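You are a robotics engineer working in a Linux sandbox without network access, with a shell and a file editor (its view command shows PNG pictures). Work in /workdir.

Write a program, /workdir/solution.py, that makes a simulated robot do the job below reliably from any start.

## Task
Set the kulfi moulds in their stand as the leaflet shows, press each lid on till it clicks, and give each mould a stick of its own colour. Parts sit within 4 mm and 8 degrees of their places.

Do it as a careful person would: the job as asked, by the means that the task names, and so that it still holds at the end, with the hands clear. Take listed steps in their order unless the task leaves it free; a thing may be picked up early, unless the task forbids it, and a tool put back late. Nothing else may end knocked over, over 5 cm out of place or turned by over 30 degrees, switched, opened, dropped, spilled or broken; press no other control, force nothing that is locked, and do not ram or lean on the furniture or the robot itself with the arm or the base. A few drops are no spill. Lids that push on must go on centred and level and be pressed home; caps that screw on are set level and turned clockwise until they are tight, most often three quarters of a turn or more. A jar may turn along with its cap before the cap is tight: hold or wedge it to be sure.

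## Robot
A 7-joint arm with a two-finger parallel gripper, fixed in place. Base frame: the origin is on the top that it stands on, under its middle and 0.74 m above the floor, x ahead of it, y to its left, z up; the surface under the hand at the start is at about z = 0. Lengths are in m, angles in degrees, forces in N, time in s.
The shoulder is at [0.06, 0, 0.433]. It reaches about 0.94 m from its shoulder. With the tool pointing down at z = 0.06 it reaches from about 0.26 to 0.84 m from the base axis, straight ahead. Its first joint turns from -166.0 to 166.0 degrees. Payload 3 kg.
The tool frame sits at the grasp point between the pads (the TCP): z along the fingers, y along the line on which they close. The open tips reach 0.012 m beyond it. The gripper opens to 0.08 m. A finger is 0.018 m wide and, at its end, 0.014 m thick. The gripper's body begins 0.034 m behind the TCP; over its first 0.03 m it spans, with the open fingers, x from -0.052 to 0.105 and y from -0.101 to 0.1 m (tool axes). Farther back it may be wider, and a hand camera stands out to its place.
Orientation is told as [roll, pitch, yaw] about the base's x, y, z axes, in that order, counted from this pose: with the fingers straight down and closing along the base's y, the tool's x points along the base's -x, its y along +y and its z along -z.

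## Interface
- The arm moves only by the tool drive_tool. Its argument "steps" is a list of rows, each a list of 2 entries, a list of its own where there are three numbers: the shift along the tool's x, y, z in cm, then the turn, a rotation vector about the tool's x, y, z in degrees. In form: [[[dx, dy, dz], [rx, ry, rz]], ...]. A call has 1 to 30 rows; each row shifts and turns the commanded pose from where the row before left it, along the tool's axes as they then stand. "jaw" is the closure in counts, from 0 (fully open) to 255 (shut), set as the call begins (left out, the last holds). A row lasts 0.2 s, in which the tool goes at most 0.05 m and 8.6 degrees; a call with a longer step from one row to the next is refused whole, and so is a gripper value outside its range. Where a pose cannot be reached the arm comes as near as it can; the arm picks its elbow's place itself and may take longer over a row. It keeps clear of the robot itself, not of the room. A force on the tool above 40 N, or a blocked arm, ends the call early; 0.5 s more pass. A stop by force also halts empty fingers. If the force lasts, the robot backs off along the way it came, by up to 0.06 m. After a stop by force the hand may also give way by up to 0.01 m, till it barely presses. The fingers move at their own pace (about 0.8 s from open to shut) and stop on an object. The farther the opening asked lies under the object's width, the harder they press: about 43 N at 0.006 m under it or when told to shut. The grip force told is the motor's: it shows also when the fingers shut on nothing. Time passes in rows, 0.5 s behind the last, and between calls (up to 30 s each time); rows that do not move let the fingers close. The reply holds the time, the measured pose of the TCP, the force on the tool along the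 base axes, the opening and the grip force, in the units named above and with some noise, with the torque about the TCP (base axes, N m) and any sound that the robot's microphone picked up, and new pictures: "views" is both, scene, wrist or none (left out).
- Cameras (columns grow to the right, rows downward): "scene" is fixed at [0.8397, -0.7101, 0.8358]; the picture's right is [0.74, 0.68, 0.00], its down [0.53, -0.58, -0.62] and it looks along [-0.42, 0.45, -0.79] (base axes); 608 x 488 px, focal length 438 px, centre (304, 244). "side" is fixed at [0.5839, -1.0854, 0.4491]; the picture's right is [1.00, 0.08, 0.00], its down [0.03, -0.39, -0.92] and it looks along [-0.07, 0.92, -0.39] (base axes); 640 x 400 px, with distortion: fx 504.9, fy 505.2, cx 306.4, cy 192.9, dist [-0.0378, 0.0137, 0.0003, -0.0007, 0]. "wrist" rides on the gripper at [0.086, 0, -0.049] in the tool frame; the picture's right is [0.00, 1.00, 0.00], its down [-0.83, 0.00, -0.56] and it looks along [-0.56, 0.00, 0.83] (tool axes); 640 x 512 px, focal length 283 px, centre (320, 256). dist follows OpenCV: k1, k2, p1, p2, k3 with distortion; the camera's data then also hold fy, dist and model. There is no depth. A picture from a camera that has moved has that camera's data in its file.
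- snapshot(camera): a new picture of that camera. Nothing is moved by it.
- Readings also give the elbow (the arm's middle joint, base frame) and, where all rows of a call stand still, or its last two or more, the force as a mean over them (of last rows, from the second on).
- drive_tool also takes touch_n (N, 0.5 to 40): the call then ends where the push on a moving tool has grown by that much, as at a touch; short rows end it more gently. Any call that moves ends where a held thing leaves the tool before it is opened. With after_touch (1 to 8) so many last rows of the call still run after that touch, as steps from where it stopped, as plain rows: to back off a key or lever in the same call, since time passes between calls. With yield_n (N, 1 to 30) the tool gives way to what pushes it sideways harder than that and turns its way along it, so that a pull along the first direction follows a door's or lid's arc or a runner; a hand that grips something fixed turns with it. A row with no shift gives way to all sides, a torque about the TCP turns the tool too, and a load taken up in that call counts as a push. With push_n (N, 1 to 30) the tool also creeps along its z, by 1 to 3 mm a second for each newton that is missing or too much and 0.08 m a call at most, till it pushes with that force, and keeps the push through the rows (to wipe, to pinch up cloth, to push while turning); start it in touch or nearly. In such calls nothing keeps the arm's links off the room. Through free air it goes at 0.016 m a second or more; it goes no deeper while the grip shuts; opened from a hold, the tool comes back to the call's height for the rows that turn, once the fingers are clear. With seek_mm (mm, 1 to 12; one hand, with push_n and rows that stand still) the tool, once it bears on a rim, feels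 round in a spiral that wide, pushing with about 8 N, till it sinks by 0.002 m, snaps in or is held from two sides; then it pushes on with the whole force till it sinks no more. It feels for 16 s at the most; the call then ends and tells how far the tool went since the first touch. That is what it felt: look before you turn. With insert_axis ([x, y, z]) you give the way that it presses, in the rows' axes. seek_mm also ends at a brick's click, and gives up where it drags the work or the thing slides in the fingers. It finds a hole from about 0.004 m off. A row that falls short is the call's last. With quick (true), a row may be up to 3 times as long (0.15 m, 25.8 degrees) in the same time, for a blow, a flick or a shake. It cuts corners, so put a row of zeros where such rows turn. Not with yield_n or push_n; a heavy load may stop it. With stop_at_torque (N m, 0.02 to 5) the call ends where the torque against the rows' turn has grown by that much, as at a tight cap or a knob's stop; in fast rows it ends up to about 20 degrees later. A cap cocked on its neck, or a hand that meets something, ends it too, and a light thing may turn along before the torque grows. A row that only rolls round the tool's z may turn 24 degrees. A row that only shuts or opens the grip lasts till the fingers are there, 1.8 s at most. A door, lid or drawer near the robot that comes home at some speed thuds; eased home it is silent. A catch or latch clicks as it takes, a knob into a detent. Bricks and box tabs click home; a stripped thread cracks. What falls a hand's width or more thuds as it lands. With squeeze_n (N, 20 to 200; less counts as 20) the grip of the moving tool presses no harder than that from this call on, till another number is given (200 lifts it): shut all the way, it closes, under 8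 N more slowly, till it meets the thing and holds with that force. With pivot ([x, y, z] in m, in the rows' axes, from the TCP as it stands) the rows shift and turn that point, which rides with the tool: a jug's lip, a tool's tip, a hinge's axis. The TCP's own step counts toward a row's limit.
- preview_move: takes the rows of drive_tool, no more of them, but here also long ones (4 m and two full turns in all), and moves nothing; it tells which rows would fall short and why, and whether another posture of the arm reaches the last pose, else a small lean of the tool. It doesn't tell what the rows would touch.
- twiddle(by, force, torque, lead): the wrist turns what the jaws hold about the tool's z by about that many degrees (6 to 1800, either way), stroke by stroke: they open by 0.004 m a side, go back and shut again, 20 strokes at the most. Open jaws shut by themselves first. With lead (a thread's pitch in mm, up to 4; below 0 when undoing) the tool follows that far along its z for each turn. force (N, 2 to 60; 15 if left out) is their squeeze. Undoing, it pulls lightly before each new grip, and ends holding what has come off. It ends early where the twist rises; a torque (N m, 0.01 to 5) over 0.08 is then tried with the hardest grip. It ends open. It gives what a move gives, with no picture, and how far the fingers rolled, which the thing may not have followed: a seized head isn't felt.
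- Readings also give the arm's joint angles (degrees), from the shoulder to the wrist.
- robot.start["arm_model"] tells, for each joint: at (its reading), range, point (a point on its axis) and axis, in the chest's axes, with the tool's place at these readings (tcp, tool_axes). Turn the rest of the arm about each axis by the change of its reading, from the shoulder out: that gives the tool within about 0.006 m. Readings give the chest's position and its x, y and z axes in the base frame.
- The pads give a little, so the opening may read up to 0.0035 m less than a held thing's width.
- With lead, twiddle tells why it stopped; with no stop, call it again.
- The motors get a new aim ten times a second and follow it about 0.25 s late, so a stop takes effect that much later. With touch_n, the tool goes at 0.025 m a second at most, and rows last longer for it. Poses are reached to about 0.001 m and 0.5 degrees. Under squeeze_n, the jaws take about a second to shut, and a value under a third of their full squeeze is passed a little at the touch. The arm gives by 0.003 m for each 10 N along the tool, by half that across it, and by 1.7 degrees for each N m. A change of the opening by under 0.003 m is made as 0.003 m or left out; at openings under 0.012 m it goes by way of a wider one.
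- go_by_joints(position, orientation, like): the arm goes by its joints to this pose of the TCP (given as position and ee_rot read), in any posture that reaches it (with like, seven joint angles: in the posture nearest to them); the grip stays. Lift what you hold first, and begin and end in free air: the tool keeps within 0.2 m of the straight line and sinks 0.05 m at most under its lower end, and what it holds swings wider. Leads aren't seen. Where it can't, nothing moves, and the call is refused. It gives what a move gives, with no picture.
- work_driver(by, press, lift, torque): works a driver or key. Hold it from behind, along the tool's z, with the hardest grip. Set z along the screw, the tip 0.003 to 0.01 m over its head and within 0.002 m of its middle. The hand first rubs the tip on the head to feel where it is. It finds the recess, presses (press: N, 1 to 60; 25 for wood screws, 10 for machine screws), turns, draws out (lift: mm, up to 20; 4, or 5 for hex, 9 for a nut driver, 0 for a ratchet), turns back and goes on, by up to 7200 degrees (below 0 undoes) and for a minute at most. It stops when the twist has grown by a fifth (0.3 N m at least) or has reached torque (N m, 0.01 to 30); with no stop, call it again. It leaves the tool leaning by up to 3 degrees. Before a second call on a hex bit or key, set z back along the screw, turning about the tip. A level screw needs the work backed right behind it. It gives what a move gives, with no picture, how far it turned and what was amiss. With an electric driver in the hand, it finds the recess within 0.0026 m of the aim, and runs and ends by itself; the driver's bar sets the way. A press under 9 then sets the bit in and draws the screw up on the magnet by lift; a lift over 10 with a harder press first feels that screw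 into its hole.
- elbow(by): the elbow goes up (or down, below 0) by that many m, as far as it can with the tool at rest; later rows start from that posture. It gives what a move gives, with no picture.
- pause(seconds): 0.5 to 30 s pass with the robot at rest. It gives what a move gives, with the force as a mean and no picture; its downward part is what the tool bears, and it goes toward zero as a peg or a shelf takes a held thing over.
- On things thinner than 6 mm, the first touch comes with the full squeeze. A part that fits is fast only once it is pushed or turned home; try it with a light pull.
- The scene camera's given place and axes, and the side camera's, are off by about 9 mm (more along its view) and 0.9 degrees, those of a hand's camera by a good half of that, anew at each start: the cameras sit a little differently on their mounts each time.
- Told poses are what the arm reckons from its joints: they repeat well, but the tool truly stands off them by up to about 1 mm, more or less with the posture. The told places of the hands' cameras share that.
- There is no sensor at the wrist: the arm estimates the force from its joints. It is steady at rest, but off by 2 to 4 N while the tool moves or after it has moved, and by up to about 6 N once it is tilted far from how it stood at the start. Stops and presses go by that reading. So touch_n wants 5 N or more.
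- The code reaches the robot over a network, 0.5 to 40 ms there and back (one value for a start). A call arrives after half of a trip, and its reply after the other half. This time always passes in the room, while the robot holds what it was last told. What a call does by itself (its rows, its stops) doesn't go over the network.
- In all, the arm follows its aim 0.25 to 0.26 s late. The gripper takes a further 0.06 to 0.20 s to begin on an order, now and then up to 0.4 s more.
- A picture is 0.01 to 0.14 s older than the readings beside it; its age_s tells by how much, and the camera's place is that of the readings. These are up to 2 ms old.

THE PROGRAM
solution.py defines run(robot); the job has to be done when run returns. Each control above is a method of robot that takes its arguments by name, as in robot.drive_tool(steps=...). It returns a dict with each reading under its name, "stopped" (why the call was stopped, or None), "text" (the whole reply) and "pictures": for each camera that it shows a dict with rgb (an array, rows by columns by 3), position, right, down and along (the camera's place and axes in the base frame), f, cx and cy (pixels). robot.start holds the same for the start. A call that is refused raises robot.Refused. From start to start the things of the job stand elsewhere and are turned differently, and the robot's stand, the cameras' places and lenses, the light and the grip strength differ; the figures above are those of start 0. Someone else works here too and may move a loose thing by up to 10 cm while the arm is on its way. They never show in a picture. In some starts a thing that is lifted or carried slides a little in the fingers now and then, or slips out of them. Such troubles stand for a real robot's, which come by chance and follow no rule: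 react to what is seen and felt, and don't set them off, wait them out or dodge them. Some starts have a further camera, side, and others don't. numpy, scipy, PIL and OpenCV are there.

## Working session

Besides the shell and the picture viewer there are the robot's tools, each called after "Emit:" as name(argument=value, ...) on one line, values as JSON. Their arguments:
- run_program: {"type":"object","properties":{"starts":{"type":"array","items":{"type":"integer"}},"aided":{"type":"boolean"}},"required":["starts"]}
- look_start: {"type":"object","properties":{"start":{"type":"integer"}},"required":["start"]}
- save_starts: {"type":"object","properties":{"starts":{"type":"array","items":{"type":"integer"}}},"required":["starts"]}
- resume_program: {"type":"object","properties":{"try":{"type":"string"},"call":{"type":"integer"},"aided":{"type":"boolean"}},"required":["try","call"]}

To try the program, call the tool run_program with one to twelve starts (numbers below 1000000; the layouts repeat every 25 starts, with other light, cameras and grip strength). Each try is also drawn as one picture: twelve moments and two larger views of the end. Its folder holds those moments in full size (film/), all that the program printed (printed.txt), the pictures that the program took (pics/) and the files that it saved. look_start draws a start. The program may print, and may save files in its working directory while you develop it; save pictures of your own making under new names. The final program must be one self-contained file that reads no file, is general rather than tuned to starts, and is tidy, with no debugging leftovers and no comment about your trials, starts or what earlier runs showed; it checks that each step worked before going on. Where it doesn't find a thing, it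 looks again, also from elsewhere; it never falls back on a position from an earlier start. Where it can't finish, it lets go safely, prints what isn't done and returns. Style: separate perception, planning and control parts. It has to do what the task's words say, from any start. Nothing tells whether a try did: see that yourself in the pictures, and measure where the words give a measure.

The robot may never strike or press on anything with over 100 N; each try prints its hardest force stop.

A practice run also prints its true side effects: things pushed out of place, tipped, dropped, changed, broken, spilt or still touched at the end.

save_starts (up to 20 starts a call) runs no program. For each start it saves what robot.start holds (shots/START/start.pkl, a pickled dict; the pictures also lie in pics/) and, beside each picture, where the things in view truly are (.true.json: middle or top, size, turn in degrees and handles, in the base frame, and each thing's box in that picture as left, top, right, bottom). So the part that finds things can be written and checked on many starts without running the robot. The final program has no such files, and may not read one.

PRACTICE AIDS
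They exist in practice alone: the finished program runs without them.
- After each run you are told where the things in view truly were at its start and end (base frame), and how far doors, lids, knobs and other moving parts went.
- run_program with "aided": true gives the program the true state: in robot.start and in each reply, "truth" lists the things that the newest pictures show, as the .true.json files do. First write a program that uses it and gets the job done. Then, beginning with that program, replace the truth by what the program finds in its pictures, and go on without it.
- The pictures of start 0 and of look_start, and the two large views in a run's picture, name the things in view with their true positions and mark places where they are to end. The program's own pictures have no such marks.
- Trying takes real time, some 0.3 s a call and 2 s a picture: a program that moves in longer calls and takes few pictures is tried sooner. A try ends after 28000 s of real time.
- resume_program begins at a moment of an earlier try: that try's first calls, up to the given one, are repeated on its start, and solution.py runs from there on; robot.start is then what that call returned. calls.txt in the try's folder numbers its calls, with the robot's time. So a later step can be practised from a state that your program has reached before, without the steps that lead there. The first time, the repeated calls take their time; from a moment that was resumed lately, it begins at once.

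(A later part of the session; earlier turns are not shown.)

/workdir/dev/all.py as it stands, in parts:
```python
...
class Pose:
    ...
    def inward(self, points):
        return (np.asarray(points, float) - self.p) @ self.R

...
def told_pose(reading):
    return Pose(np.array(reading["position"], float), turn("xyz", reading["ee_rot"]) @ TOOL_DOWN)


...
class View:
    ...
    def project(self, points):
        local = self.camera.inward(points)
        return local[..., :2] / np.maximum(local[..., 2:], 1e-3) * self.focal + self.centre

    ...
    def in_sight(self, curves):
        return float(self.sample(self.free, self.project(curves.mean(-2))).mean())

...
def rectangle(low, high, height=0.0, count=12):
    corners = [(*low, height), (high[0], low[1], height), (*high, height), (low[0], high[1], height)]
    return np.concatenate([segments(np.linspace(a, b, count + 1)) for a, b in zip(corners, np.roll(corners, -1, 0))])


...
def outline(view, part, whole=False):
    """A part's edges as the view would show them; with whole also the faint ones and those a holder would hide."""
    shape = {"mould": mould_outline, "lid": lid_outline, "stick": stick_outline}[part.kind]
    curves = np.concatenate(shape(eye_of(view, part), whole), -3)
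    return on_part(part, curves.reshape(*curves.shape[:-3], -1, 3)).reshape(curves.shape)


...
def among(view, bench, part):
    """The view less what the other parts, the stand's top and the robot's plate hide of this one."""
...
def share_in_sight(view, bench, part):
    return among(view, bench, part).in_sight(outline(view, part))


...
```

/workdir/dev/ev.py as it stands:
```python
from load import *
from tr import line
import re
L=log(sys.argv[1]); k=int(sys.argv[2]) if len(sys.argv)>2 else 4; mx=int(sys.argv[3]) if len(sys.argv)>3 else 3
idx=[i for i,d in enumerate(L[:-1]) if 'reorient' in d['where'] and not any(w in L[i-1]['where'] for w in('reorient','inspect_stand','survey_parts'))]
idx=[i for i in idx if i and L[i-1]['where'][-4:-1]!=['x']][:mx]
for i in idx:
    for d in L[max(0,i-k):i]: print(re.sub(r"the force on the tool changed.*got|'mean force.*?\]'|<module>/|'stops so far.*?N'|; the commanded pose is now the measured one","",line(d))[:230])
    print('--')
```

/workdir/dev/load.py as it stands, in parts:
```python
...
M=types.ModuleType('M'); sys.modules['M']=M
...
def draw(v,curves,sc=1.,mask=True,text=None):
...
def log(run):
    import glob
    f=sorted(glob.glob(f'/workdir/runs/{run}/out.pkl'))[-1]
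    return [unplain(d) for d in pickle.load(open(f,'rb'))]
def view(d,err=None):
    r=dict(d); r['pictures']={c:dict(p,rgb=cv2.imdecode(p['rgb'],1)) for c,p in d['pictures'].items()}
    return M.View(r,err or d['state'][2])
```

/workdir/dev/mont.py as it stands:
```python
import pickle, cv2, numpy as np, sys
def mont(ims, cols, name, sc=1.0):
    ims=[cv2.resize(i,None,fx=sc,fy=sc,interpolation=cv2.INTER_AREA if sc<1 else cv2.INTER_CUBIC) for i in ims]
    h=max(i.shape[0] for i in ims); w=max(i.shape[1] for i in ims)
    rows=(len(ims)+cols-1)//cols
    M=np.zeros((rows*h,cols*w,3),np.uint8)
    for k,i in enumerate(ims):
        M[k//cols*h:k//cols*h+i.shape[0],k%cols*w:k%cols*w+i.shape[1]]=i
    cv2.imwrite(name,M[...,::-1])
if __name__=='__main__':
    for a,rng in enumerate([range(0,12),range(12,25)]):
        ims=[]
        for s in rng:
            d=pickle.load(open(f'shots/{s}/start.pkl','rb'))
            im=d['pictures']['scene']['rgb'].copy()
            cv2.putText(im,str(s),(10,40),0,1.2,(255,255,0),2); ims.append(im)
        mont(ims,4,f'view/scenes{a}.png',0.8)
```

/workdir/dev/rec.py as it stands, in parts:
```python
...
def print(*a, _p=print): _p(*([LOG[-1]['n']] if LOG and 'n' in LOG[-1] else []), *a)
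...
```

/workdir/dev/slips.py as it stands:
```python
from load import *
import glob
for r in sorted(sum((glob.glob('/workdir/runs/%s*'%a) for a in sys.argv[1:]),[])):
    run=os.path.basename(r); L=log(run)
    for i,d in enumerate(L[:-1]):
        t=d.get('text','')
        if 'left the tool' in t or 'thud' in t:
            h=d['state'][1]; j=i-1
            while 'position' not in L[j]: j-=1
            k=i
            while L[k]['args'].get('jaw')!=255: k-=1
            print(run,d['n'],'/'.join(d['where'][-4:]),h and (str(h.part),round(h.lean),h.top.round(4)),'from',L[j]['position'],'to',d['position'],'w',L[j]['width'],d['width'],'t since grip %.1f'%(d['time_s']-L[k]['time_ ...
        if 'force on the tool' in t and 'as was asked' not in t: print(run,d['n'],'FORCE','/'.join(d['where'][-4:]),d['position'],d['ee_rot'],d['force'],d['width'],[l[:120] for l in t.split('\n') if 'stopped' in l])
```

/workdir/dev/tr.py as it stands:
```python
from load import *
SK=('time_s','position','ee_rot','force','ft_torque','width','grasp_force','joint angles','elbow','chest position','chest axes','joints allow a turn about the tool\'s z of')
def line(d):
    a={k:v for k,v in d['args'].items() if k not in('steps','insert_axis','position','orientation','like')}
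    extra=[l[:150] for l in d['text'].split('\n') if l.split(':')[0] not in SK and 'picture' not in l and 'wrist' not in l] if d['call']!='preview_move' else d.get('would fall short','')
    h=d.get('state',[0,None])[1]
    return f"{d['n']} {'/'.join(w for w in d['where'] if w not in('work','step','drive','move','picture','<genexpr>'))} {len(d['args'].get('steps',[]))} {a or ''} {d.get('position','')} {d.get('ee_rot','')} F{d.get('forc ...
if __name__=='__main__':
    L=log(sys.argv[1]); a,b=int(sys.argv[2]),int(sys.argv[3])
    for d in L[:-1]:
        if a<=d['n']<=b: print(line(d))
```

Emit:
run_program(starts=[302,305,306,307,318,322,323,324])

```text
start 302: the program ran to its end; ended at 797 s after 489 calls; force stops 0; side effects: none; picture: runs/019_start302/film.png
truly, at the start (base frame, m): kulfi stand middle [0.529, -0.242, 0.024], turned -172.0 degrees; yellow kulfi mould middle [0.782, -0.233, 0.046], turned -180.0 degrees; yellow kulfi stick middle [0.705, -0.296, 0.06], turned -180.0 degrees; green kulfi mould middle [0.704, -0.233, 0.046], turned -180.0 degrees; green kulfi stick middle [0.861, -0.295, 0.06], turned -180.0 degrees; pink kulfi mould middle [0.86, -0.233, 0.046], turned -180.0 degrees; pink kulfi stick middle [0.783, -0.294, 0.06], turned -180.0 degrees; pink kulfi mould middle [0.263, -0.231, 0.046], turned 171.0 degrees; pink kulfi stick middle [0.177, -0.279, 0.06], turned 171.0 degrees; green kulfi mould middle [0.186, -0.219, 0.046], turned 171.0 degrees; green kulfi stick middle [0.33, -0.305, 0.06], turned 171.0 degrees; yellow kulfi mould middle [0.34, -0.244, 0.046], turned 171.0 degrees; yellow kulfi stick middle [0.253, -0.293, 0.06], turned 171.0 degrees; mould lid middle [0.86, -0.163, 0.016],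 turned -180.0 degrees; mould lid middle [0.782, -0.163, 0.016], turned -180.0 degrees; mould lid middle [0.704, -0.163, 0.016], turned -180.0 degrees
truly, at the end (base frame, m): kulfi stand middle [0.529, -0.242, 0.024], turned -172.0 degrees; yellow kulfi mould middle [0.458, -0.218, 0.046], turned -179.0 degrees; yellow kulfi stick middle [0.458, -0.218, 0.082], turned 177.0 degrees; green kulfi mould middle [0.534, -0.276, 0.046], turned -180.0 degrees; green kulfi stick middle [0.525, -0.208, 0.082], turned 157.0 degrees; pink kulfi mould middle [0.592, -0.199, 0.046], turned 162.0 degrees; pink kulfi stick middle [0.592, -0.2, 0.082], turned -178.0 degrees; pink kulfi mould middle [0.467, -0.284, 0.046], turned 135.0 degrees; pink kulfi stick middle [0.468, -0.285, 0.082], turned 174.0 degrees; green kulfi mould middle [0.525, -0.208, 0.046], turned -179.0 degrees; green kulfi stick middle [0.534, -0.276, 0.082], turned 167.0 degrees; yellow kulfi mould middle [0.602, -0.266, 0.046], turned 175.0 degrees; yellow kulfi stick middle [0.603, -0.266, 0.082], turned 170.0 degrees; mould lid middle [0.525, -0.208, 0.082], turned -173.0 degrees; mould lid middle [0.467, -0.284, 0.082], turned 159.0 degrees; mould lid middle [0.602, -0.266, 0.082], turned 167.0 degrees
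489 Done.
cpu 72

start 305: the program ran to its end; ended at 872 s after 542 calls; force stops 0; side effects: none; picture: runs/019_start305/film.png
truly, at the start (base frame, m): kulfi stand middle [0.532, 0.203, 0.024], turned -133.0 degrees; yellow kulfi mould middle [0.695, 0.385, 0.046], turned -135.0 degrees; yellow kulfi stick middle [0.684, 0.286, 0.06], turned -135.0 degrees; green kulfi mould middle [0.64, 0.329, 0.046], turned -135.0 degrees; green kulfi stick middle [0.794, 0.396, 0.06], turned -135.0 degrees; pink kulfi mould middle [0.75, 0.44, 0.046], turned -135.0 degrees; pink kulfi stick middle [0.738, 0.342, 0.06], turned -135.0 degrees; pink kulfi mould middle [0.333, 0.011, 0.046], turned -127.0 degrees; pink kulfi stick middle [0.335, -0.088, 0.06], turned -127.0 degrees; green kulfi mould middle [0.286, -0.051, 0.046], turned -127.0 degrees; green kulfi stick middle [0.43, 0.036, 0.06], turned -127.0 degrees; yellow kulfi mould middle [0.381, 0.073, 0.046], turned -127.0 degrees; yellow kulfi stick middle [0.383, -0.026, 0.06], turned -127.0 degrees; mould lid middle [0.7, 0.49, 0.016], turned -135.0 degrees; mould lid middle [0.645, 0.434, 0.016], turned -135.0 degrees; mould lid middle [0.59, 0.379, 0.016], turned -135.0 degrees
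truly, at the end (base frame, m): kulfi stand middle [0.532, 0.203, 0.024], turned -133.0 degrees; yellow kulfi mould middle [0.46, 0.177, 0.046], turned -133.0 degrees; yellow kulfi stick middle [0.604, 0.23, 0.082], turned -136.0 degrees; green kulfi mould middle [0.557, 0.18, 0.046], turned -132.0 degrees; green kulfi stick middle [0.507, 0.227, 0.082], turned -157.0 degrees; pink kulfi mould middle [0.554, 0.277, 0.046], turned -148.0 degrees; pink kulfi stick middle [0.554, 0.277, 0.082], turned -132.0 degrees; pink kulfi mould middle [0.511, 0.13, 0.046], turned -108.0 degrees; pink kulfi stick middle [0.512, 0.13, 0.082], turned -126.0 degrees; green kulfi mould middle [0.507, 0.227, 0.046], turned 101.0 degrees; green kulfi stick middle [0.558, 0.18, 0.082], turned -123.0 degrees; yellow kulfi mould middle [0.604, 0.23, 0.046], turned -109.0 degrees; yellow kulfi stick middle [0.461, 0.176, 0.082], turned -121.0 degrees; mould lid middle [0.554, 0.277, 0.082], turned -143.0 degrees; mould lid middle [0.557, 0.18, 0.082], turned -169.0 degrees; mould lid middle [0.604, 0.23, 0.082], turned -152.0 degrees
433 Looking again: a move fell short: stopped in row 4: the held thing left the tool; the commanded pose is now the measured one
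542 Done.
cpu 85

start 306: the program ran to its end; ended at 794 s after 490 calls; force stops 0; side effects: none; picture: runs/019_start306/film.png
truly, at the start (base frame, m): kulfi stand middle [0.499, 0.249, 0.024], turned -133.0 degrees; yellow kulfi mould middle [0.709, 0.391, 0.046], turned -133.0 degrees; yellow kulfi stick middle [0.702, 0.291, 0.06], turned -133.0 degrees; green kulfi mould middle [0.656, 0.334, 0.046], turned -133.0 degrees; green kulfi stick middle [0.808, 0.406, 0.06], turned -133.0 degrees; pink kulfi mould middle [0.762, 0.448, 0.046], turned -133.0 degrees; pink kulfi stick middle [0.754, 0.35, 0.06], turned -133.0 degrees; pink kulfi mould middle [0.361, 0.017, 0.046], turned -135.0 degrees; pink kulfi stick middle [0.349, -0.082, 0.06], turned -135.0 degrees; green kulfi mould middle [0.305, -0.039, 0.046], turned -135.0 degrees; green kulfi stick middle [0.46, 0.028, 0.06], turned -135.0 degrees; yellow kulfi mould middle [0.416, 0.072, 0.046], turned -135.0 degrees; yellow kulfi stick middle [0.404, -0.028, 0.06], turned -135.0 degrees; mould lid middle [0.71, 0.496, 0.016], turned -133.0 degrees; mould lid middle [0.658, 0.438, 0.016], turned -133.0 degrees; mould lid middle [0.605, 0.381, 0.016], turned -133.0 degrees
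truly, at the end (base frame, m): kulfi stand middle [0.499, 0.249, 0.024], turned -133.0 degrees; yellow kulfi mould middle [0.429, 0.222, 0.046], turned -131.0 degrees; yellow kulfi stick middle [0.429, 0.222, 0.082], turned -135.0 degrees; green kulfi mould middle [0.525, 0.226, 0.046], turned -136.0 degrees; green kulfi stick middle [0.475, 0.273, 0.082], turned -147.0 degrees; pink kulfi mould middle [0.521, 0.322, 0.046], turned 9.0 degrees; pink kulfi stick middle [0.521, 0.323, 0.082], turned -135.0 degrees; pink kulfi mould middle [0.479, 0.176, 0.046], turned -104.0 degrees; pink kulfi stick middle [0.48, 0.176, 0.082], turned -136.0 degrees; green kulfi mould middle [0.475, 0.273, 0.046], turned -134.0 degrees; green kulfi stick middle [0.525, 0.226, 0.082], turned -137.0 degrees; yellow kulfi mould middle [0.57, 0.275, 0.046], turned -137.0 degrees; yellow kulfi stick middle [0.57, 0.276, 0.082], turned -133.0 degrees; mould lid middle [0.475, 0.273, 0.082], turned -147.0 degrees; mould lid middle [0.479, 0.176, 0.082], turned -165.0 degrees; mould lid middle [0.57, 0.275, 0.082], turned -139.0 degrees
490 Done.
cpu 74

start 307: the program ran to its end; ended at 806 s after 494 calls; force stops 0; side effects: none; picture: runs/019_start307/film.png
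truly, at the start (base frame, m): kulfi stand middle [0.462, -0.28, 0.024], turned -37.0 degrees; yellow kulfi mould middle [0.324, -0.047, 0.046], turned -47.0 degrees; yellow kulfi stick middle [0.422, -0.062, 0.06], turned -47.0 degrees; green kulfi mould middle [0.377, -0.104, 0.046], turned -47.0 degrees; green kulfi stick middle [0.316, 0.052, 0.06], turned -47.0 degrees; pink kulfi mould middle [0.27, 0.01, 0.046], turned -47.0 degrees; pink kulfi stick middle [0.368, -0.006, 0.06], turned -47.0 degrees; pink kulfi mould middle [0.688, -0.442, 0.046], turned -62.0 degrees; pink kulfi stick middle [0.778, -0.482, 0.06], turned -62.0 degrees; green kulfi mould middle [0.724, -0.511, 0.046], turned -62.0 degrees; green kulfi stick middle [0.706, -0.344, 0.06], turned -62.0 degrees; yellow kulfi mould middle [0.651, -0.373, 0.046], turned -62.0 degrees; yellow kulfi stick middle [0.742, -0.413, 0.06], turned -62.0 degrees; mould lid middle [0.219, -0.038, 0.016], turned -47.0 degrees; mould lid middle [0.272, -0.095, 0.016], turned -47.0 degrees; mould lid middle [0.326, -0.152, 0.016], turned -47.0 degrees
truly, at the end (base frame, m): kulfi stand middle [0.462, -0.28, 0.024], turned -37.0 degrees; yellow kulfi mould middle [0.496, -0.348, 0.046], turned -49.0 degrees; yellow kulfi stick middle [0.428, -0.213, 0.082], turned -46.0 degrees; green kulfi mould middle [0.483, -0.253, 0.046], turned -60.0 degrees; green kulfi stick middle [0.442, -0.308, 0.082], turned -46.0 degrees; pink kulfi mould middle [0.387, -0.267, 0.046], turned -49.0 degrees; pink kulfi stick middle [0.537, -0.294, 0.082], turned -48.0 degrees; pink kulfi mould middle [0.537, -0.294, 0.046], turned -59.0 degrees; pink kulfi stick middle [0.387, -0.267, 0.082], turned 73.0 degrees; green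 kulfi mould middle [0.442, -0.308, 0.046], turned 37.0 degrees; green kulfi stick middle [0.483, -0.254, 0.082], turned -64.0 degrees; yellow kulfi mould middle [0.429, -0.212, 0.046], turned -59.0 degrees; yellow kulfi stick middle [0.497, -0.348, 0.082], turned -58.0 degrees; mould lid middle [0.496, -0.348, 0.082], turned -69.0 degrees; mould lid middle [0.387, -0.267, 0.082], turned -53.0 degrees; mould lid middle [0.483, -0.253, 0.082], turned -49.0 degrees
494 Done.
cpu 74

start 318: the program ran to its end; ended at 880 s after 525 calls; force stops 0; side effects: none; picture: runs/019_start318/film.png
truly, at the start (base frame, m): kulfi stand middle [0.518, 0.236, 0.024], turned -137.0 degrees; yellow kulfi mould middle [0.723, 0.4, 0.046], turned -132.0 degrees; yellow kulfi stick middle [0.718, 0.3, 0.06], turned -132.0 degrees; green kulfi mould middle [0.671, 0.342, 0.046], turned -132.0 degrees; green kulfi stick middle [0.822, 0.417, 0.06], turned -132.0 degrees; pink kulfi mould middle [0.775, 0.458, 0.046], turned -132.0 degrees; pink kulfi stick middle [0.769, 0.359, 0.06], turned -132.0 degrees; pink kulfi mould middle [0.336, 0.016, 0.046], turned -137.0 degrees; pink kulfi stick middle [0.32, -0.082, 0.06], turned -137.0 degrees; green kulfi mould middle [0.279, -0.037, 0.046], turned -137.0 degrees; green kulfi stick middle [0.435, 0.024, 0.06], turned -137.0 degrees; yellow kulfi mould middle [0.393, 0.069, 0.046], turned -137.0 degrees; yellow kulfi stick middle [0.378, -0.029, 0.06], turned -137.0 degrees; mould lid middle [0.723, 0.505, 0.016], turned -132.0 degrees; mould lid middle [0.671, 0.447, 0.016], turned -132.0 degrees; mould lid middle [0.619, 0.388, 0.016], turned -132.0 degrees
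truly, at the end (base frame, m): kulfi stand middle [0.518, 0.236, 0.024], turned -137.0 degrees; yellow kulfi mould middle [0.445, 0.215, 0.046], turned -134.0 degrees; yellow kulfi stick middle [0.446, 0.215, 0.082], turned -126.0 degrees; green kulfi mould middle [0.542, 0.212, 0.046], turned -127.0 degrees; green kulfi stick middle [0.495, 0.261, 0.082], turned 29.0 degrees; pink kulfi mould middle [0.544, 0.308, 0.046], turned 7.0 degrees; pink kulfi stick middle [0.545, 0.308, 0.082], turned -137.0 degrees; pink kulfi mould middle [0.493, 0.164, 0.046], turned -109.0 degrees; pink kulfi stick middle [0.494, 0.165, 0.082], turned -138.0 degrees; green kulfi mould middle [0.495, 0.261, 0.046], turned -106.0 degrees; green kulfi stick middle [0.543, 0.212, 0.082], turned -141.0 degrees; yellow kulfi mould middle [0.592, 0.258, 0.046], turned -131.0 degrees; yellow kulfi stick middle [0.592, 0.258, 0.082], turned -137.0 degrees; mould lid middle [0.495, 0.261, 0.082], turned 64.0 degrees; mould lid middle [0.493, 0.164, 0.082], turned -166.0 degrees; mould lid middle [0.592, 0.258, 0.082], turned -132.0 degrees
263 Looking again: the white lid is no longer where it was
525 Done.
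cpu 81

start 322: the program ran to its end; ended at 806 s after 489 calls; force stops 0; side effects: none; picture: runs/019_start322/film.png
truly, at the start (base frame, m): kulfi stand middle [0.534, 0.2, 0.024], turned 3.0 degrees; yellow kulfi mould middle [0.262, 0.172, 0.046], turned -10.0 degrees; yellow kulfi stick middle [0.35, 0.221, 0.06], turned -10.0 degrees; green kulfi mould middle [0.339, 0.159, 0.046], turned -10.0 degrees; green kulfi stick middle [0.196, 0.247, 0.06], turned -10.0 degrees; pink kulfi mould middle [0.185, 0.185, 0.046], turned -10.0 degrees; pink kulfi stick middle [0.272, 0.233, 0.06], turned -10.0 degrees; pink kulfi mould middle [0.792, 0.174, 0.046], turned 9.0 degrees; pink kulfi stick middle [0.859, 0.247, 0.06], turned 9.0 degrees; green kulfi mould middle [0.869, 0.186, 0.046], turned 9.0 degrees; green kulfi stick middle [0.705, 0.224, 0.06], turned 9.0 degrees; yellow kulfi mould middle [0.714, 0.162, 0.046], turned 9.0 degrees; yellow kulfi stick middle [0.782, 0.236, 0.06], turned 9.0 degrees; mould lid middle [0.174, 0.116, 0.016], turned -10.0 degrees; mould lid middle [0.251, 0.103, 0.016], turned -10.0 degrees; mould lid middle [0.327, 0.09, 0.016], turned -10.0 degrees
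truly, at the end (base frame, m): kulfi stand middle [0.534, 0.2, 0.024], turned 3.0 degrees; yellow kulfi mould middle [0.604, 0.17, 0.046], turned -113.0 degrees; yellow kulfi stick middle [0.465, 0.23, 0.082], turned -9.0 degrees; green kulfi mould middle [0.533, 0.234, 0.046], turned -21.0 degrees; green kulfi stick middle [0.537, 0.166, 0.082], turned -12.0 degrees; pink kulfi mould middle [0.469, 0.162, 0.046], turned 6.0 degrees; pink kulfi stick middle [0.601, 0.238, 0.082], turned -11.0 degrees; pink kulfi mould middle [0.6, 0.238, 0.046], turned -25.0 degrees; pink kulfi stick middle [0.47, 0.162, 0.082], turned -6.0 degrees; green kulfi mould middle [0.536, 0.166, 0.046], turned 115.0 degrees; green kulfi stick middle [0.533, 0.234, 0.082], turned 5.0 degrees; yellow kulfi mould middle [0.465, 0.23, 0.046], turned 4.0 degrees; yellow kulfi stick middle [0.604, 0.17, 0.082], turned 8.0 degrees; mould lid middle [0.604, 0.17, 0.082], turned 31.0 degrees; mould lid middle [0.469, 0.162, 0.082], turned -15.0 degrees; mould lid middle [0.6, 0.238, 0.082], turned -30.0 degrees
489 Done.
cpu 75

start 323: the program ran to its end; ended at 904 s after 539 calls; force stops 0; side effects: none; picture: runs/019_start323/film.png
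truly, at the start (base frame, m): kulfi stand middle [0.52, -0.197, 0.024], turned -177.0 degrees; yellow kulfi mould middle [0.784, -0.239, 0.046], turned -172.0 degrees; yellow kulfi stick middle [0.715, -0.311, 0.06], turned -172.0 degrees; green kulfi mould middle [0.707, -0.25, 0.046], turned -172.0 degrees; green kulfi stick middle [0.87, -0.289, 0.06], turned -172.0 degrees; pink kulfi mould middle [0.861, -0.227, 0.046], turned -172.0 degrees; pink kulfi stick middle [0.793, -0.299, 0.06], turned -172.0 degrees; pink kulfi mould middle [0.245, -0.222, 0.046], turned 179.0 degrees; pink kulfi stick middle [0.166, -0.282, 0.06], turned 179.0 degrees; green kulfi mould middle [0.167, -0.221, 0.046], turned 179.0 degrees; green kulfi stick middle [0.323, -0.285, 0.06], turned 179.0 degrees; yellow kulfi mould middle [0.323, -0.222, 0.046], turned 179.0 degrees; yellow kulfi stick middle [0.245, -0.284, 0.06], turned 179.0 degrees; mould lid middle [0.851, -0.158, 0.016], turned -172.0 degrees; mould lid middle [0.774, -0.169, 0.016], turned -172.0 degrees; mould lid middle [0.696, -0.181, 0.016], turned -172.0 degrees
truly, at the end (base frame, m): kulfi stand middle [0.52, -0.197, 0.024], turned -177.0 degrees; yellow kulfi mould middle [0.451, -0.167, 0.046], turned -176.0 degrees; yellow kulfi stick middle [0.452, -0.167, 0.082], turned -168.0 degrees; green kulfi mould middle [0.523, -0.23, 0.046], turned -163.0 degrees; green kulfi stick middle [0.519, -0.164, 0.082], turned 179.0 degrees; pink kulfi mould middle [0.587, -0.16, 0.046], turned 167.0 degrees; pink kulfi stick middle [0.588, -0.159, 0.082], turned -174.0 degrees; pink kulfi mould middle [0.455, -0.235, 0.046], turned -151.0 degrees; pink kulfi stick middle [0.455, -0.235, 0.082], turned 174.0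 degrees; green kulfi mould middle [0.519, -0.163, 0.046], turned -167.0 degrees; green kulfi stick middle [0.523, -0.23, 0.082], turned 179.0 degrees; yellow kulfi mould middle [0.591, -0.227, 0.046], turned -154.0 degrees; yellow kulfi stick middle [0.591, -0.227, 0.082], turned -178.0 degrees; mould lid middle [0.519, -0.163, 0.082], turned 12.0 degrees; mould lid middle [0.455, -0.235, 0.082], turned -146.0 degrees; mould lid middle [0.591, -0.228, 0.082], turned -169.0 degrees
328 Looking again: the fingers missed the white lid
539 Done.
cpu 94

start 324: the program ran to its end; ended at 794 s after 490 calls; force stops 0; side effects: none; picture: runs/019_start324/film.png
truly, at the start (base frame, m): kulfi stand middle [0.517, 0.179, 0.024], turned -2.0 degrees; yellow kulfi mould middle [0.257, 0.187, 0.046], turned -4.0 degrees; yellow kulfi stick middle [0.339, 0.244, 0.06], turned -4.0 degrees; green kulfi mould middle [0.335, 0.182, 0.046], turned -4.0 degrees; green kulfi stick middle [0.184, 0.254, 0.06], turned -4.0 degrees; pink kulfi mould middle [0.18, 0.192, 0.046], turned -4.0 degrees; pink kulfi stick middle [0.261, 0.247, 0.06], turned -4.0 degrees; pink kulfi mould middle [0.802, 0.175, 0.046], turned -4.0 degrees; pink kulfi stick middle [0.884, 0.231, 0.06], turned -4.0 degrees; green kulfi mould middle [0.879, 0.17, 0.046], turned -4.0 degrees; green kulfi stick middle [0.728, 0.242, 0.06], turned -4.0 degrees; yellow kulfi mould middle [0.724, 0.18, 0.046], turned -4.0 degrees; yellow kulfi stick middle [0.806, 0.237, 0.06], turned -4.0 degrees; mould lid middle [0.175, 0.122, 0.016], turned -4.0 degrees; mould lid middle [0.253, 0.117, 0.016], turned -4.0 degrees; mould lid middle [0.331, 0.112, 0.016], turned -4.0 degrees
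truly, at the end (base frame, m): kulfi stand middle [0.517, 0.179, 0.024], turned -2.0 degrees; yellow kulfi mould middle [0.585, 0.144, 0.046], turned -3.0 degrees; yellow kulfi stick middle [0.451, 0.216, 0.082], turned -8.0 degrees; green kulfi mould middle [0.519, 0.214, 0.046], turned -23.0 degrees; green kulfi stick middle [0.517, 0.145, 0.082], turned 1.0 degrees; pink kulfi mould middle [0.448, 0.147, 0.046], turned 59.0 degrees; pink kulfi stick middle [0.586, 0.211, 0.082], turned -3.0 degrees; pink kulfi mould middle [0.586, 0.211, 0.046], turned -26.0 degrees; pink kulfi stick middle [0.448, 0.146, 0.082], turned 151.0 degrees; green kulfi mould middle [0.517, 0.145, 0.046], turned 21.0 degrees; green kulfi stick middle [0.519, 0.213, 0.082], turned -10.0 degrees; yellow kulfi mould middle [0.451, 0.216, 0.046], turned -2.0 degrees; yellow kulfi stick middle [0.585, 0.144, 0.082], turned -10.0 degrees; mould lid middle [0.585, 0.144, 0.082], turned 33.0 degrees; mould lid middle [0.448, 0.147, 0.082], turned -4.0 degrees; mould lid middle [0.586, 0.211, 0.082], turned -26.0 degrees
490 Done.
cpu 75
```

```bash
cd /workdir; cp -r src bak/src_019; ls runs/019_start305 runs/019_start305/pics | head -20; cd dev; python slips.py 019; python ev.py 019_start323 0 14 | cut -c1-260; python ev.py 019_start318 0 5 | cut -c1-260
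```

```text
runs/019_start305:
calls.txt
film
film.png
out.pkl
pics
printed.txt
solution.py

runs/019_start305/pics:
000_scene.json
000_scene.png
000_side.json
000_side.png
000_wrist.json
000_wrist.png
004_wrist.json
004_wrist.png
008_wrist.json
008_wrist.png
019_start305 433 step/pick/move/drive ('yellow stick', 0, array([ 0.0004,  0.    , -0.0119])) from [0.3841, -0.0273, 0.1001] to [0.3833, -0.0268, 0.1447] w 0.0123 0.0 t since grip 1.3 [] placed 15
--
--
--
--
--
--
--
--
--
--
--
--
--
```

View /workdir/runs/019_start323/film.png

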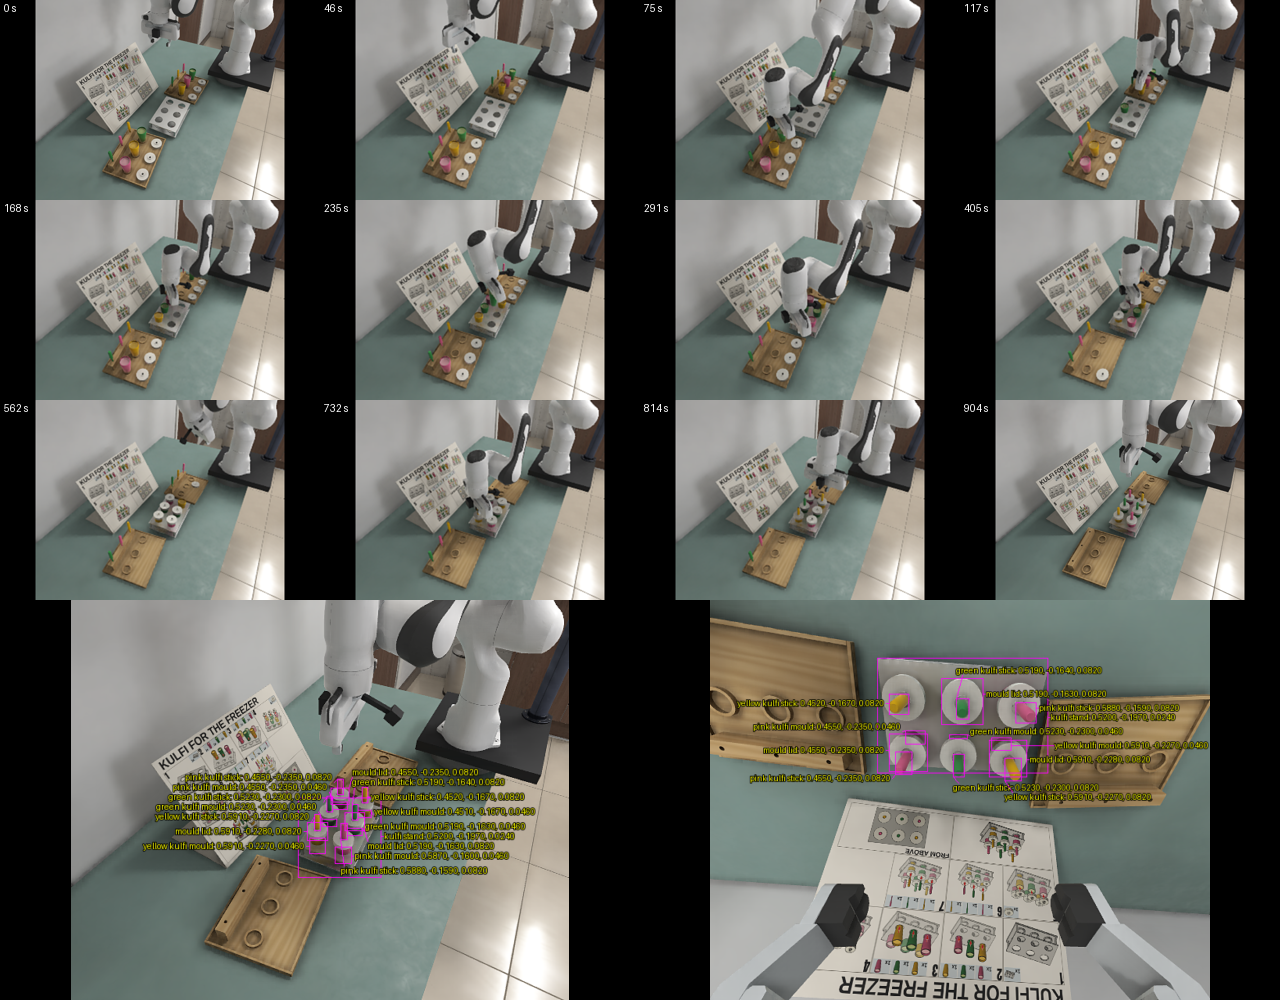

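```bash
cd /workdir/dev; python tr.py 019_start323 316 350 | cut -c1-230; python tr.py 019_start318 258 272 | cut -c1-200; cat pics.py sh.py
```

```text
316 <module>/choose_move/fly_to 0  [0.2446, -0.1714, 0.32] [0.1, 32.0, -4.5] F[-1.1, 1.4, -3.6] w0.0562 
317 <module>/choose_move/can_drive 11    F w 
318 choose_move 6  [0.2447, -0.1706, 0.1593] [0.2, 32.1, -4.4] F[0.2, -0.1, -0.1] w0.0562 
319 <module>/pick/set_jaws 1 {'jaw': 77} [0.2445, -0.1705, 0.1596] [0.2, 32.0, -4.4] F[0.0, -0.3, -0.3] w0.0562 ['mean force: [-0.04, -0.33, -0.22]']
320 pick/look 1 {'views': 'wrist'} [0.2446, -0.1705, 0.1597] [0.2, 32.0, -4.4] F[0.0, -0.3, -0.3] w0.0562 ['mean force: [-0.03, -0.35, -0.23]']
321 pick 5 {'touch_n': 8} [0.1679, -0.151, 0.0554] [0.1, 32.0, -4.4] F[0.3, -1.1, -1.3] w0.0562 
322 pick/look 1 {'views': 'wrist'} [0.1679, -0.1509, 0.0555] [0.2, 32.0, -4.4] F[0.2, -1.0, -1.4] w0.0562 ['mean force: [0.2, -1.02, -1.34]']
323 pick 1 {'touch_n': 8} [0.1679, -0.1509, 0.0555] [0.2, 32.0, -4.4] F[0.2, -1.1, -1.3] w0.0562 ['mean force: [0.21, -1.04, -1.34]']
324 pick/close_on/descend 9 {'touch_n': 6} [0.1679, -0.1509, 0.0305] [0.2, 32.0, -4.4] F[-0.6, 2.5, -2.3] w0.0562 
325 pick/close_on/set_jaws 1 {'jaw': 255, 'squeeze_n': 30} [0.168, -0.1509, 0.0304] [0.2, 32.0, -4.4] F[-0.5, 2.4, -2.2] w0.0 ['mean force: [-0.52, 2.41, -2.27]']
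326 pick/close_on/set_jaws 1 {'jaw': 77} [0.168, -0.1509, 0.0304] [0.2, 32.0, -4.4] F[-0.5, 2.4, -2.3] w0.0562 ['mean force: [-0.51, 2.42, -2.27]']
327 pick 3  [0.1673, -0.1513, 0.0553] [0.1, 31.9, -4.4] F[-1.0, 0.0, -1.3] w0.0562 
328 pick 4  [0.2453, -0.1704, 0.1603] [0.2, 31.9, -4.4] F[-2.0, 1.9, -2.3] w0.0562 
329 <module>/reorient/rise 3  [0.2445, -0.1709, 0.2505] [0.2, 31.8, -4.4] F[0.0, 0.0, -1.1] w0.0562 
330 _run_code/<module>/reorient/set_jaws 1 {'jaw': 0} [0.2445, -0.171, 0.2503] [0.2, 31.9, -4.4] F[0.2, -0.3, -0.7] w0.0799 ['mean force: [0.16, -0.3, -0.77]']
331 examine/look_round/fly_to/rise 3  [0.2449, -0.1712, 0.3202] [0.2, 31.8, -4.4] F[-1.8, 1.3, -1.8] w0.0799 
332 reorient/clear_doubts/examine/look_round/fly_to 0  [0.2532, -0.1575, 0.3201] [0.1, 30.0, -4.3] F[0.2, 0.7, -0.6] w0.0799 
333 examine/look_round/fly_to 7  [0.2532, -0.1573, 0.1251] [0.2, 30.1, -4.3] F[-0.7, 0.5, 0.5] w0.0799 
334 clear_doubts/examine/look_round/look 1 {'views': 'wrist'} [0.253, -0.1574, 0.1254] [0.2, 29.9, -4.3] F[-0.8, 0.6, 0.4] w0.0799 ['mean force: [-0.88, 0.56, 0.4]']
335 examine/look_round/fly_to/rise 7  [0.2525, -0.157, 0.3199] [0.2, 29.8, -4.3] F[-2.1, -0.3, -1.6] w0.0799 
336 reorient/clear_doubts/examine/look_round/fly_to 0  [0.1734, -0.2052, 0.3201] [0.0, -30.0, 95.5] F[-0.7, 0.7, -0.9] w0.0799 
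337 examine/look_round/fly_to 6  [0.1739, -0.2052, 0.1432] [0.0, -30.1, 95.4] F[0.2, 0.9, -0.2] w0.0799 
338 clear_doubts/examine/look_round/look 1 {'views': 'wrist'} [0.1738, -0.2049, 0.1432] [0.0, -30.0, 95.4] F[-0.2, 0.9, -0.1] w0.0799 ['mean force: [-0.15, 0.89, -0.06]']
339 examine/look_round/fly_to/rise 6  [0.1733, -0.2051, 0.3204] [0.1, -29.9, 95.4] F[0.4, 0.2, -2.2] w0.0799 
340 reorient/clear_doubts/examine/look_round/fly_to 0  [0.2135, -0.182, 0.3198] [0.2, -30.2, 146.0] F[-1.4, 3.4, 0.1] w0.0799 
341 examine/look_round/fly_to 6  [0.2132, -0.1819, 0.1427] [0.1, -30.3, 145.8] F[-1.4, 0.0, -1.3] w0.0799 
342 clear_doubts/examine/look_round/look 1 {'views': 'wrist'} [0.2132, -0.1821, 0.143] [0.1, -30.1, 145.7] F[-1.5, -0.3, -1.7] w0.0799 ['mean force: [-1.53, -0.26, -1.67]']
343 examine/look_round/fly_to/rise 6  [0.2132, -0.1816, 0.3204] [0.1, -29.9, 145.7] F[-0.5, -0.7, 0.0] w0.0799 
344 reorient/clear_doubts/examine/look_round/fly_to 0  [0.2192, -0.2477, 0.32] [-0.1, 14.9, -90.3] F[-1.3, -0.7, 2.2] w0.0799 
345 examine/look_round/fly_to 6  [0.2081, -0.2313, 0.1437] [0.0, 14.9, -90.2] F[-1.6, -0.4, -1.1] w0.0799 
346 clear_doubts/examine/look_round/look 1 {'views': 'wrist'} [0.2081, -0.2312, 0.1434] [0.0, 14.9, -90.2] F[-1.6, -0.2, -0.7] w0.0799 ['mean force: [-1.6, -0.24, -0.8]']
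347 examine/look_round/fly_to/rise 6  [0.219, -0.2481, 0.3205] [-0.1, 14.8, -90.2] F[1.1, 1.4, -1.6] w0.0799 
348 reorient/clear_doubts/examine/look_round/fly_to 0  [0.1991, -0.2315, 0.3198] [0.1, -29.9, 79.7] F[1.7, -0.3, -0.6] w0.0799 
349 examine/look_round/fly_to 6  [0.1994, -0.2317, 0.1426] [0.1, -30.0, 79.7] F[-1.7, 0.2, 0.2] w0.0799 
350 clear_doubts/examine/look_round/look 1 {'views': 'wrist'} [0.1995, -0.2315, 0.1425] [0.1, -29.9, 79.6] F[-1.7, 0.5, 0.4] w0.0799 ['mean force: [-1.73, 0.49, 0.34]']
258 choose_move 6  [0.3647, 0.0903, 0.1601] [0.1, 3.9, -33.5] F[1.0, 2.2, -0.4] w0.0561 
259 <module>/pick/set_jaws 1 {'jaw': 77} [0.3643, 0.0907, 0.1603] [0.1, 3.9, -33.4] F[1.7, 1.4, 0.1] w0.0561 ['mean force: [1.53, 1.5, 0.12]']
260 pick/look 1 {'views': 'wrist'} [0.3644, 0.0907, 0.1603] [0.1, 3.9, -33.4] F[1.6, 1.6, 0.2] w0.0561 ['mean force: [1.58, 1.47, 0.15]']
261 pick 5 {'touch_n': 8} [0.2879, 0.0686, 0.0471] [0.1, 3.9, -33.4] F[1.7, 0.8, -0.6] w0.0561 
262 pick/look 1 {'views': 'wrist'} [0.2879, 0.0686, 0.0472] [0.1, 3.9, -33.4] F[1.7, 1.0, -0.7] w0.0561 ['mean force: [1.58, 0.95, -0.62]']
263 pick 4  [0.365, 0.0907, 0.1602] [0.0, 3.9, -33.4] F[0.4, 2.3, -1.3] w0.0561 
264 <module>/reorient/rise 3  [0.3743, 0.0935, 0.2502] [0.0, 3.8, -33.5] F[0.1, 1.2, -1.8] w0.0561 
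265 _run_code/<module>/reorient/set_jaws 1 {'jaw': 0} [0.3744, 0.0935, 0.2501] [0.0, 3.8, -33.4] F[0.1, 1.0, -1.7] w0.08 ['mean force: [0.08, 0.98, -1.63]']
266 examine/look_round/fly_to/rise 3  [0.3744, 0.0936, 0.32] [0.1, 3.8, -33.4] F[-0.2, 1.1, -3.5] w0.08 
267 reorient/clear_doubts/examine/look_round/fly_to 0  [0.3807, 0.1046, 0.3202] [0.1, 15.3, 52.4] F[1.3, 1.8, -1.5] w0.08 
268 examine/look_round/fly_to 6  [0.3809, 0.1053, 0.1434] [0.0, 15.3, 52.2] F[-0.4, 1.0, 2.0] w0.08 
269 clear_doubts/examine/look_round/look 1 {'views': 'wrist'} [0.3806, 0.1052, 0.1431] [0.0, 15.2, 52.3] F[-0.2, 1.2, 0.9] w0.08 ['mean force: [-0.3, 1.13, 0.91]']
270 examine/look_round/fly_to/rise 6  [0.3803, 0.1045, 0.32] [0.0, 14.9, 52.3] F[0.7, -0.1, -1.4] w0.08 
271 reorient/clear_doubts/examine/look_round/fly_to 0  [0.3613, 0.049, 0.3198] [-0.1, -15.0, 132.6] F[0.2, 0.7, -2.2] w0.08 
272 examine/look_round/fly_to 6  [0.3612, 0.0487, 0.152] [-0.1, -15.1, 132.5] F[0.6, 0.6, -1.7] w0.08 
from load import *
from sh import overlay
# usage: pics.py run:n run:n ...   (first picture at or after n)
ims=[]; cache={}
for a in sys.argv[1:]:
    r,n=a.split(':')[:2]; L=cache.setdefault(r,None) or log(r); cache[r]=L
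    k=int(a.split(':')[2]) if a.count(':')>1 else 1
    ims+=[overlay(d) for d in [d for d in L[:-1] if d['n']>=int(n) and d.get('pictures')][:k]]
mont(ims,3 if len(ims) in (5,6,9) else 2 if len(ims)<=4 else 4,'/workdir/view/a.png',1 if len(ims)<=4 else .8 if len(ims)<=6 else .65)
from load import *
def overlay(d,b=None):
    v=view(d); bb,h,_=d['state']; bb=b or bb
    C=[M.outline(v,p,p.tilt>25) for p in bb.parts() if np.linalg.norm(p.top-v.camera.p)<.5]
    if h: C.append(M.outline(v,h.carried(v.tool),True))
    return draw(v,C,1,mask=False,text=str(d['n'])+' '+d['where'][-3][:9])
if __name__=='__main__':
    L=log(sys.argv[1]); a,b=int(sys.argv[2]),int(sys.argv[3])
    ims=[overlay(d) for d in L[:-1] if a<=d['n']<=b and d.get('pictures')][:int(sys.argv[4]) if len(sys.argv)>4 else 6]
    mont(ims,3 if len(ims)<=6 else 4,'/workdir/view/a.png',.85 if len(ims)<=6 else .7)
```

```bash
cd /workdir/dev; python pics.py 019_start323:320:4; python - <<'E'
from load import *
L=log('019_start323')
for n in (320,322,324,344,357,372):
    d=[d for d in L[:-1] if d['n']==n][0]
    print(n,[(np.round(p.top,3),p.doubtful) for p in d['state'][0].loose if p.kind=='lid'])
E
```

```text
320 [(array([ 0.168, -0.151,  0.02 ]), False)]
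322 [(array([ 0.169, -0.151,  0.02 ]), False)]
324 [(array([ 0.169, -0.151,  0.02 ]), True), (array([ 0.209, -0.178,  0.02 ]), True)]
344 [(array([ 0.209, -0.178,  0.02 ]), True), (array([ 0.208, -0.178,  0.02 ]), False)]
357 [(array([ 0.208, -0.178,  0.02 ]), False)]
372 [(array([ 0.214, -0.177,  0.02 ]), True)]
```

View /workdir/view/a.png

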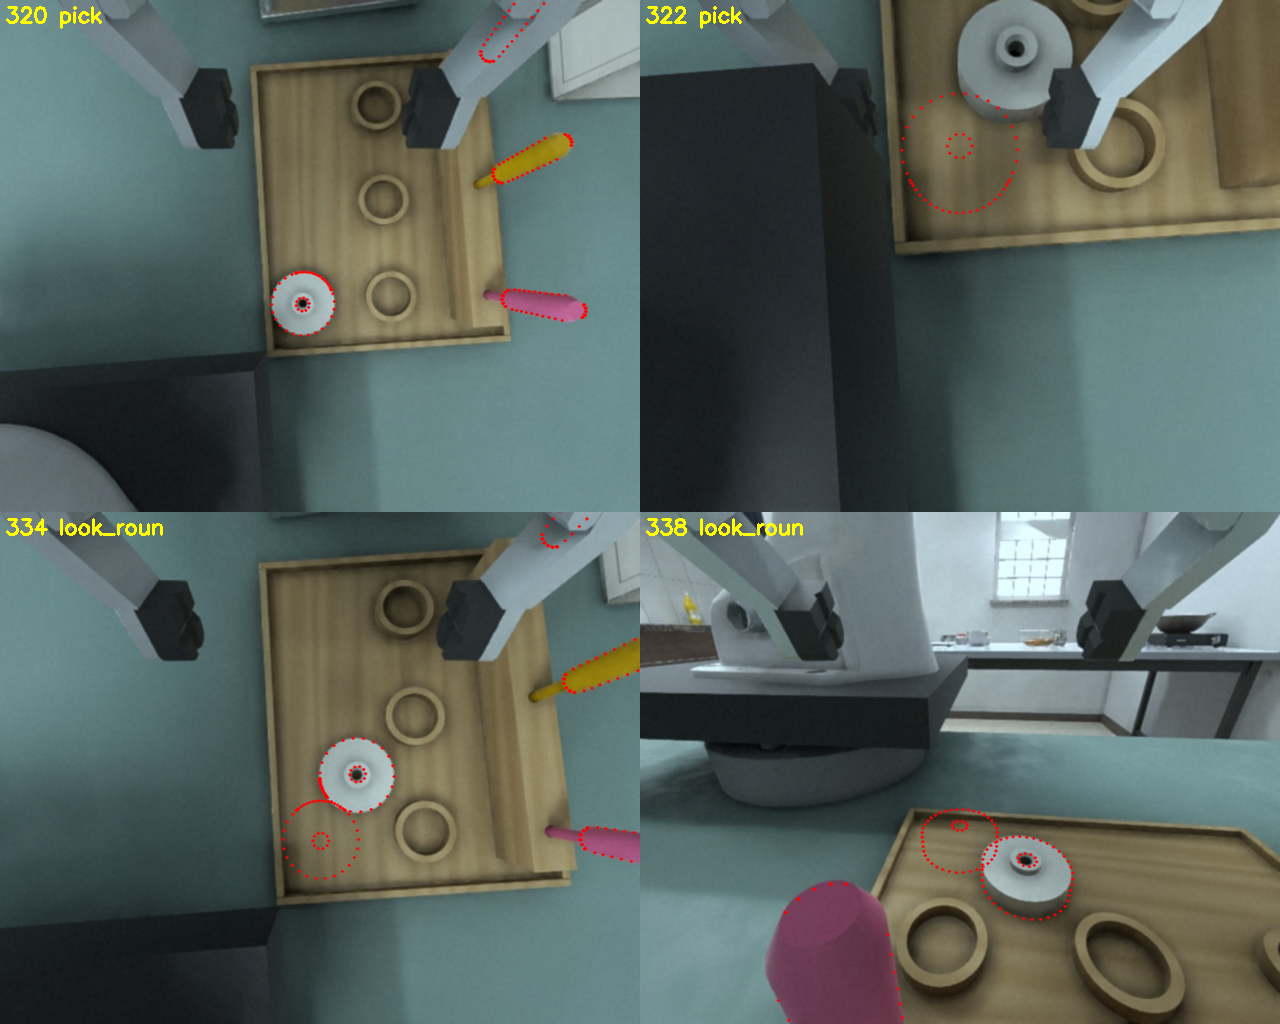

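```bash
cd /workdir/dev; python - <<'E'
from load import *
L=log('019_start323')
d=[d for d in L[:-1] if d['n']==322][0]; v=view(d); b=d['state'][0]; p=[p for p in b.loose if p.kind=='lid'][0]
print(M.share_in_sight(v,b,p), v.in_sight(M.outline(v,p)), v.camera.p)
w=M.among(v,b,p); cv2.imwrite('/workdir/view/a.png',draw(w,[M.outline(v,p)])[...,::-1])
E
```

```text
0.0 1.0 [ 0.1191 -0.1475  0.1385]
```

View /workdir/view/a.png

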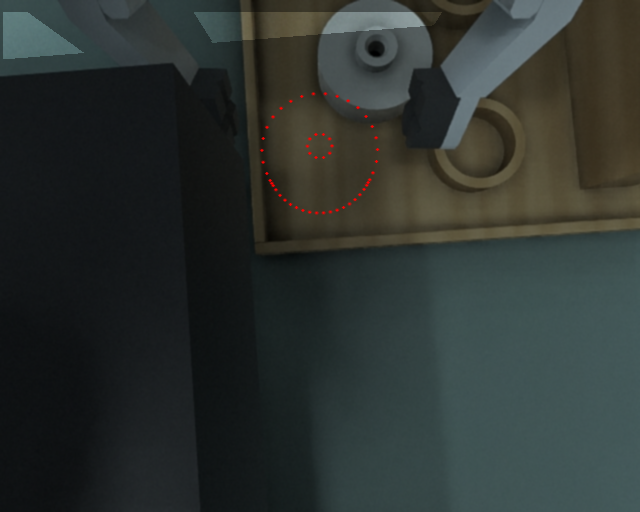

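```bash
cd /workdir/dev; python - <<'E'
from load import *
import glob
ims=[]
for r in ('019_start302','019_start305','019_start307','019_start322','019_start323','019_start324','019_start318','017_start203'):
    L=log(r); best=None
    for sy in (1,-1):
      for d in L[:-1]:
        if not d.get('pictures') or d['n']<25: continue
        c=np.array(d['pictures']['wrist']['position']); a=np.array(d['pictures']['wrist']['along']); t=np.array([.15,.13*sy,.1])-c
        s=a@t/np.linalg.norm(t)-np.linalg.norm(t)*1.2
        if c[2]>.16 and (best is None or s>best[0]): best=(s,d)
    v=view(best[1]); im=np.clip(v.image*1.5,0,255).astype(np.uint8)
    for z,col in ((.10,(255,0,0)),(.072,(0,255,255))):
        P=M.rectangle((-.1,-.13),(.151,.13),z,40).mean(1); P=P[v.camera.inward(P)[:,2]>.02]
        for q in v.project(P):
            if abs(q).max()<2000: cv2.circle(im,tuple(map(int,q)),1,col,-1)
    im=np.ascontiguousarray(im[::-1,::-1]); cv2.putText(im,r[-3:],(5,22),0,.7,(255,255,0),2); ims.append(im)
mont(ims,4,'/workdir/view/a.png',.62)
E
```

```text
(no output)
```

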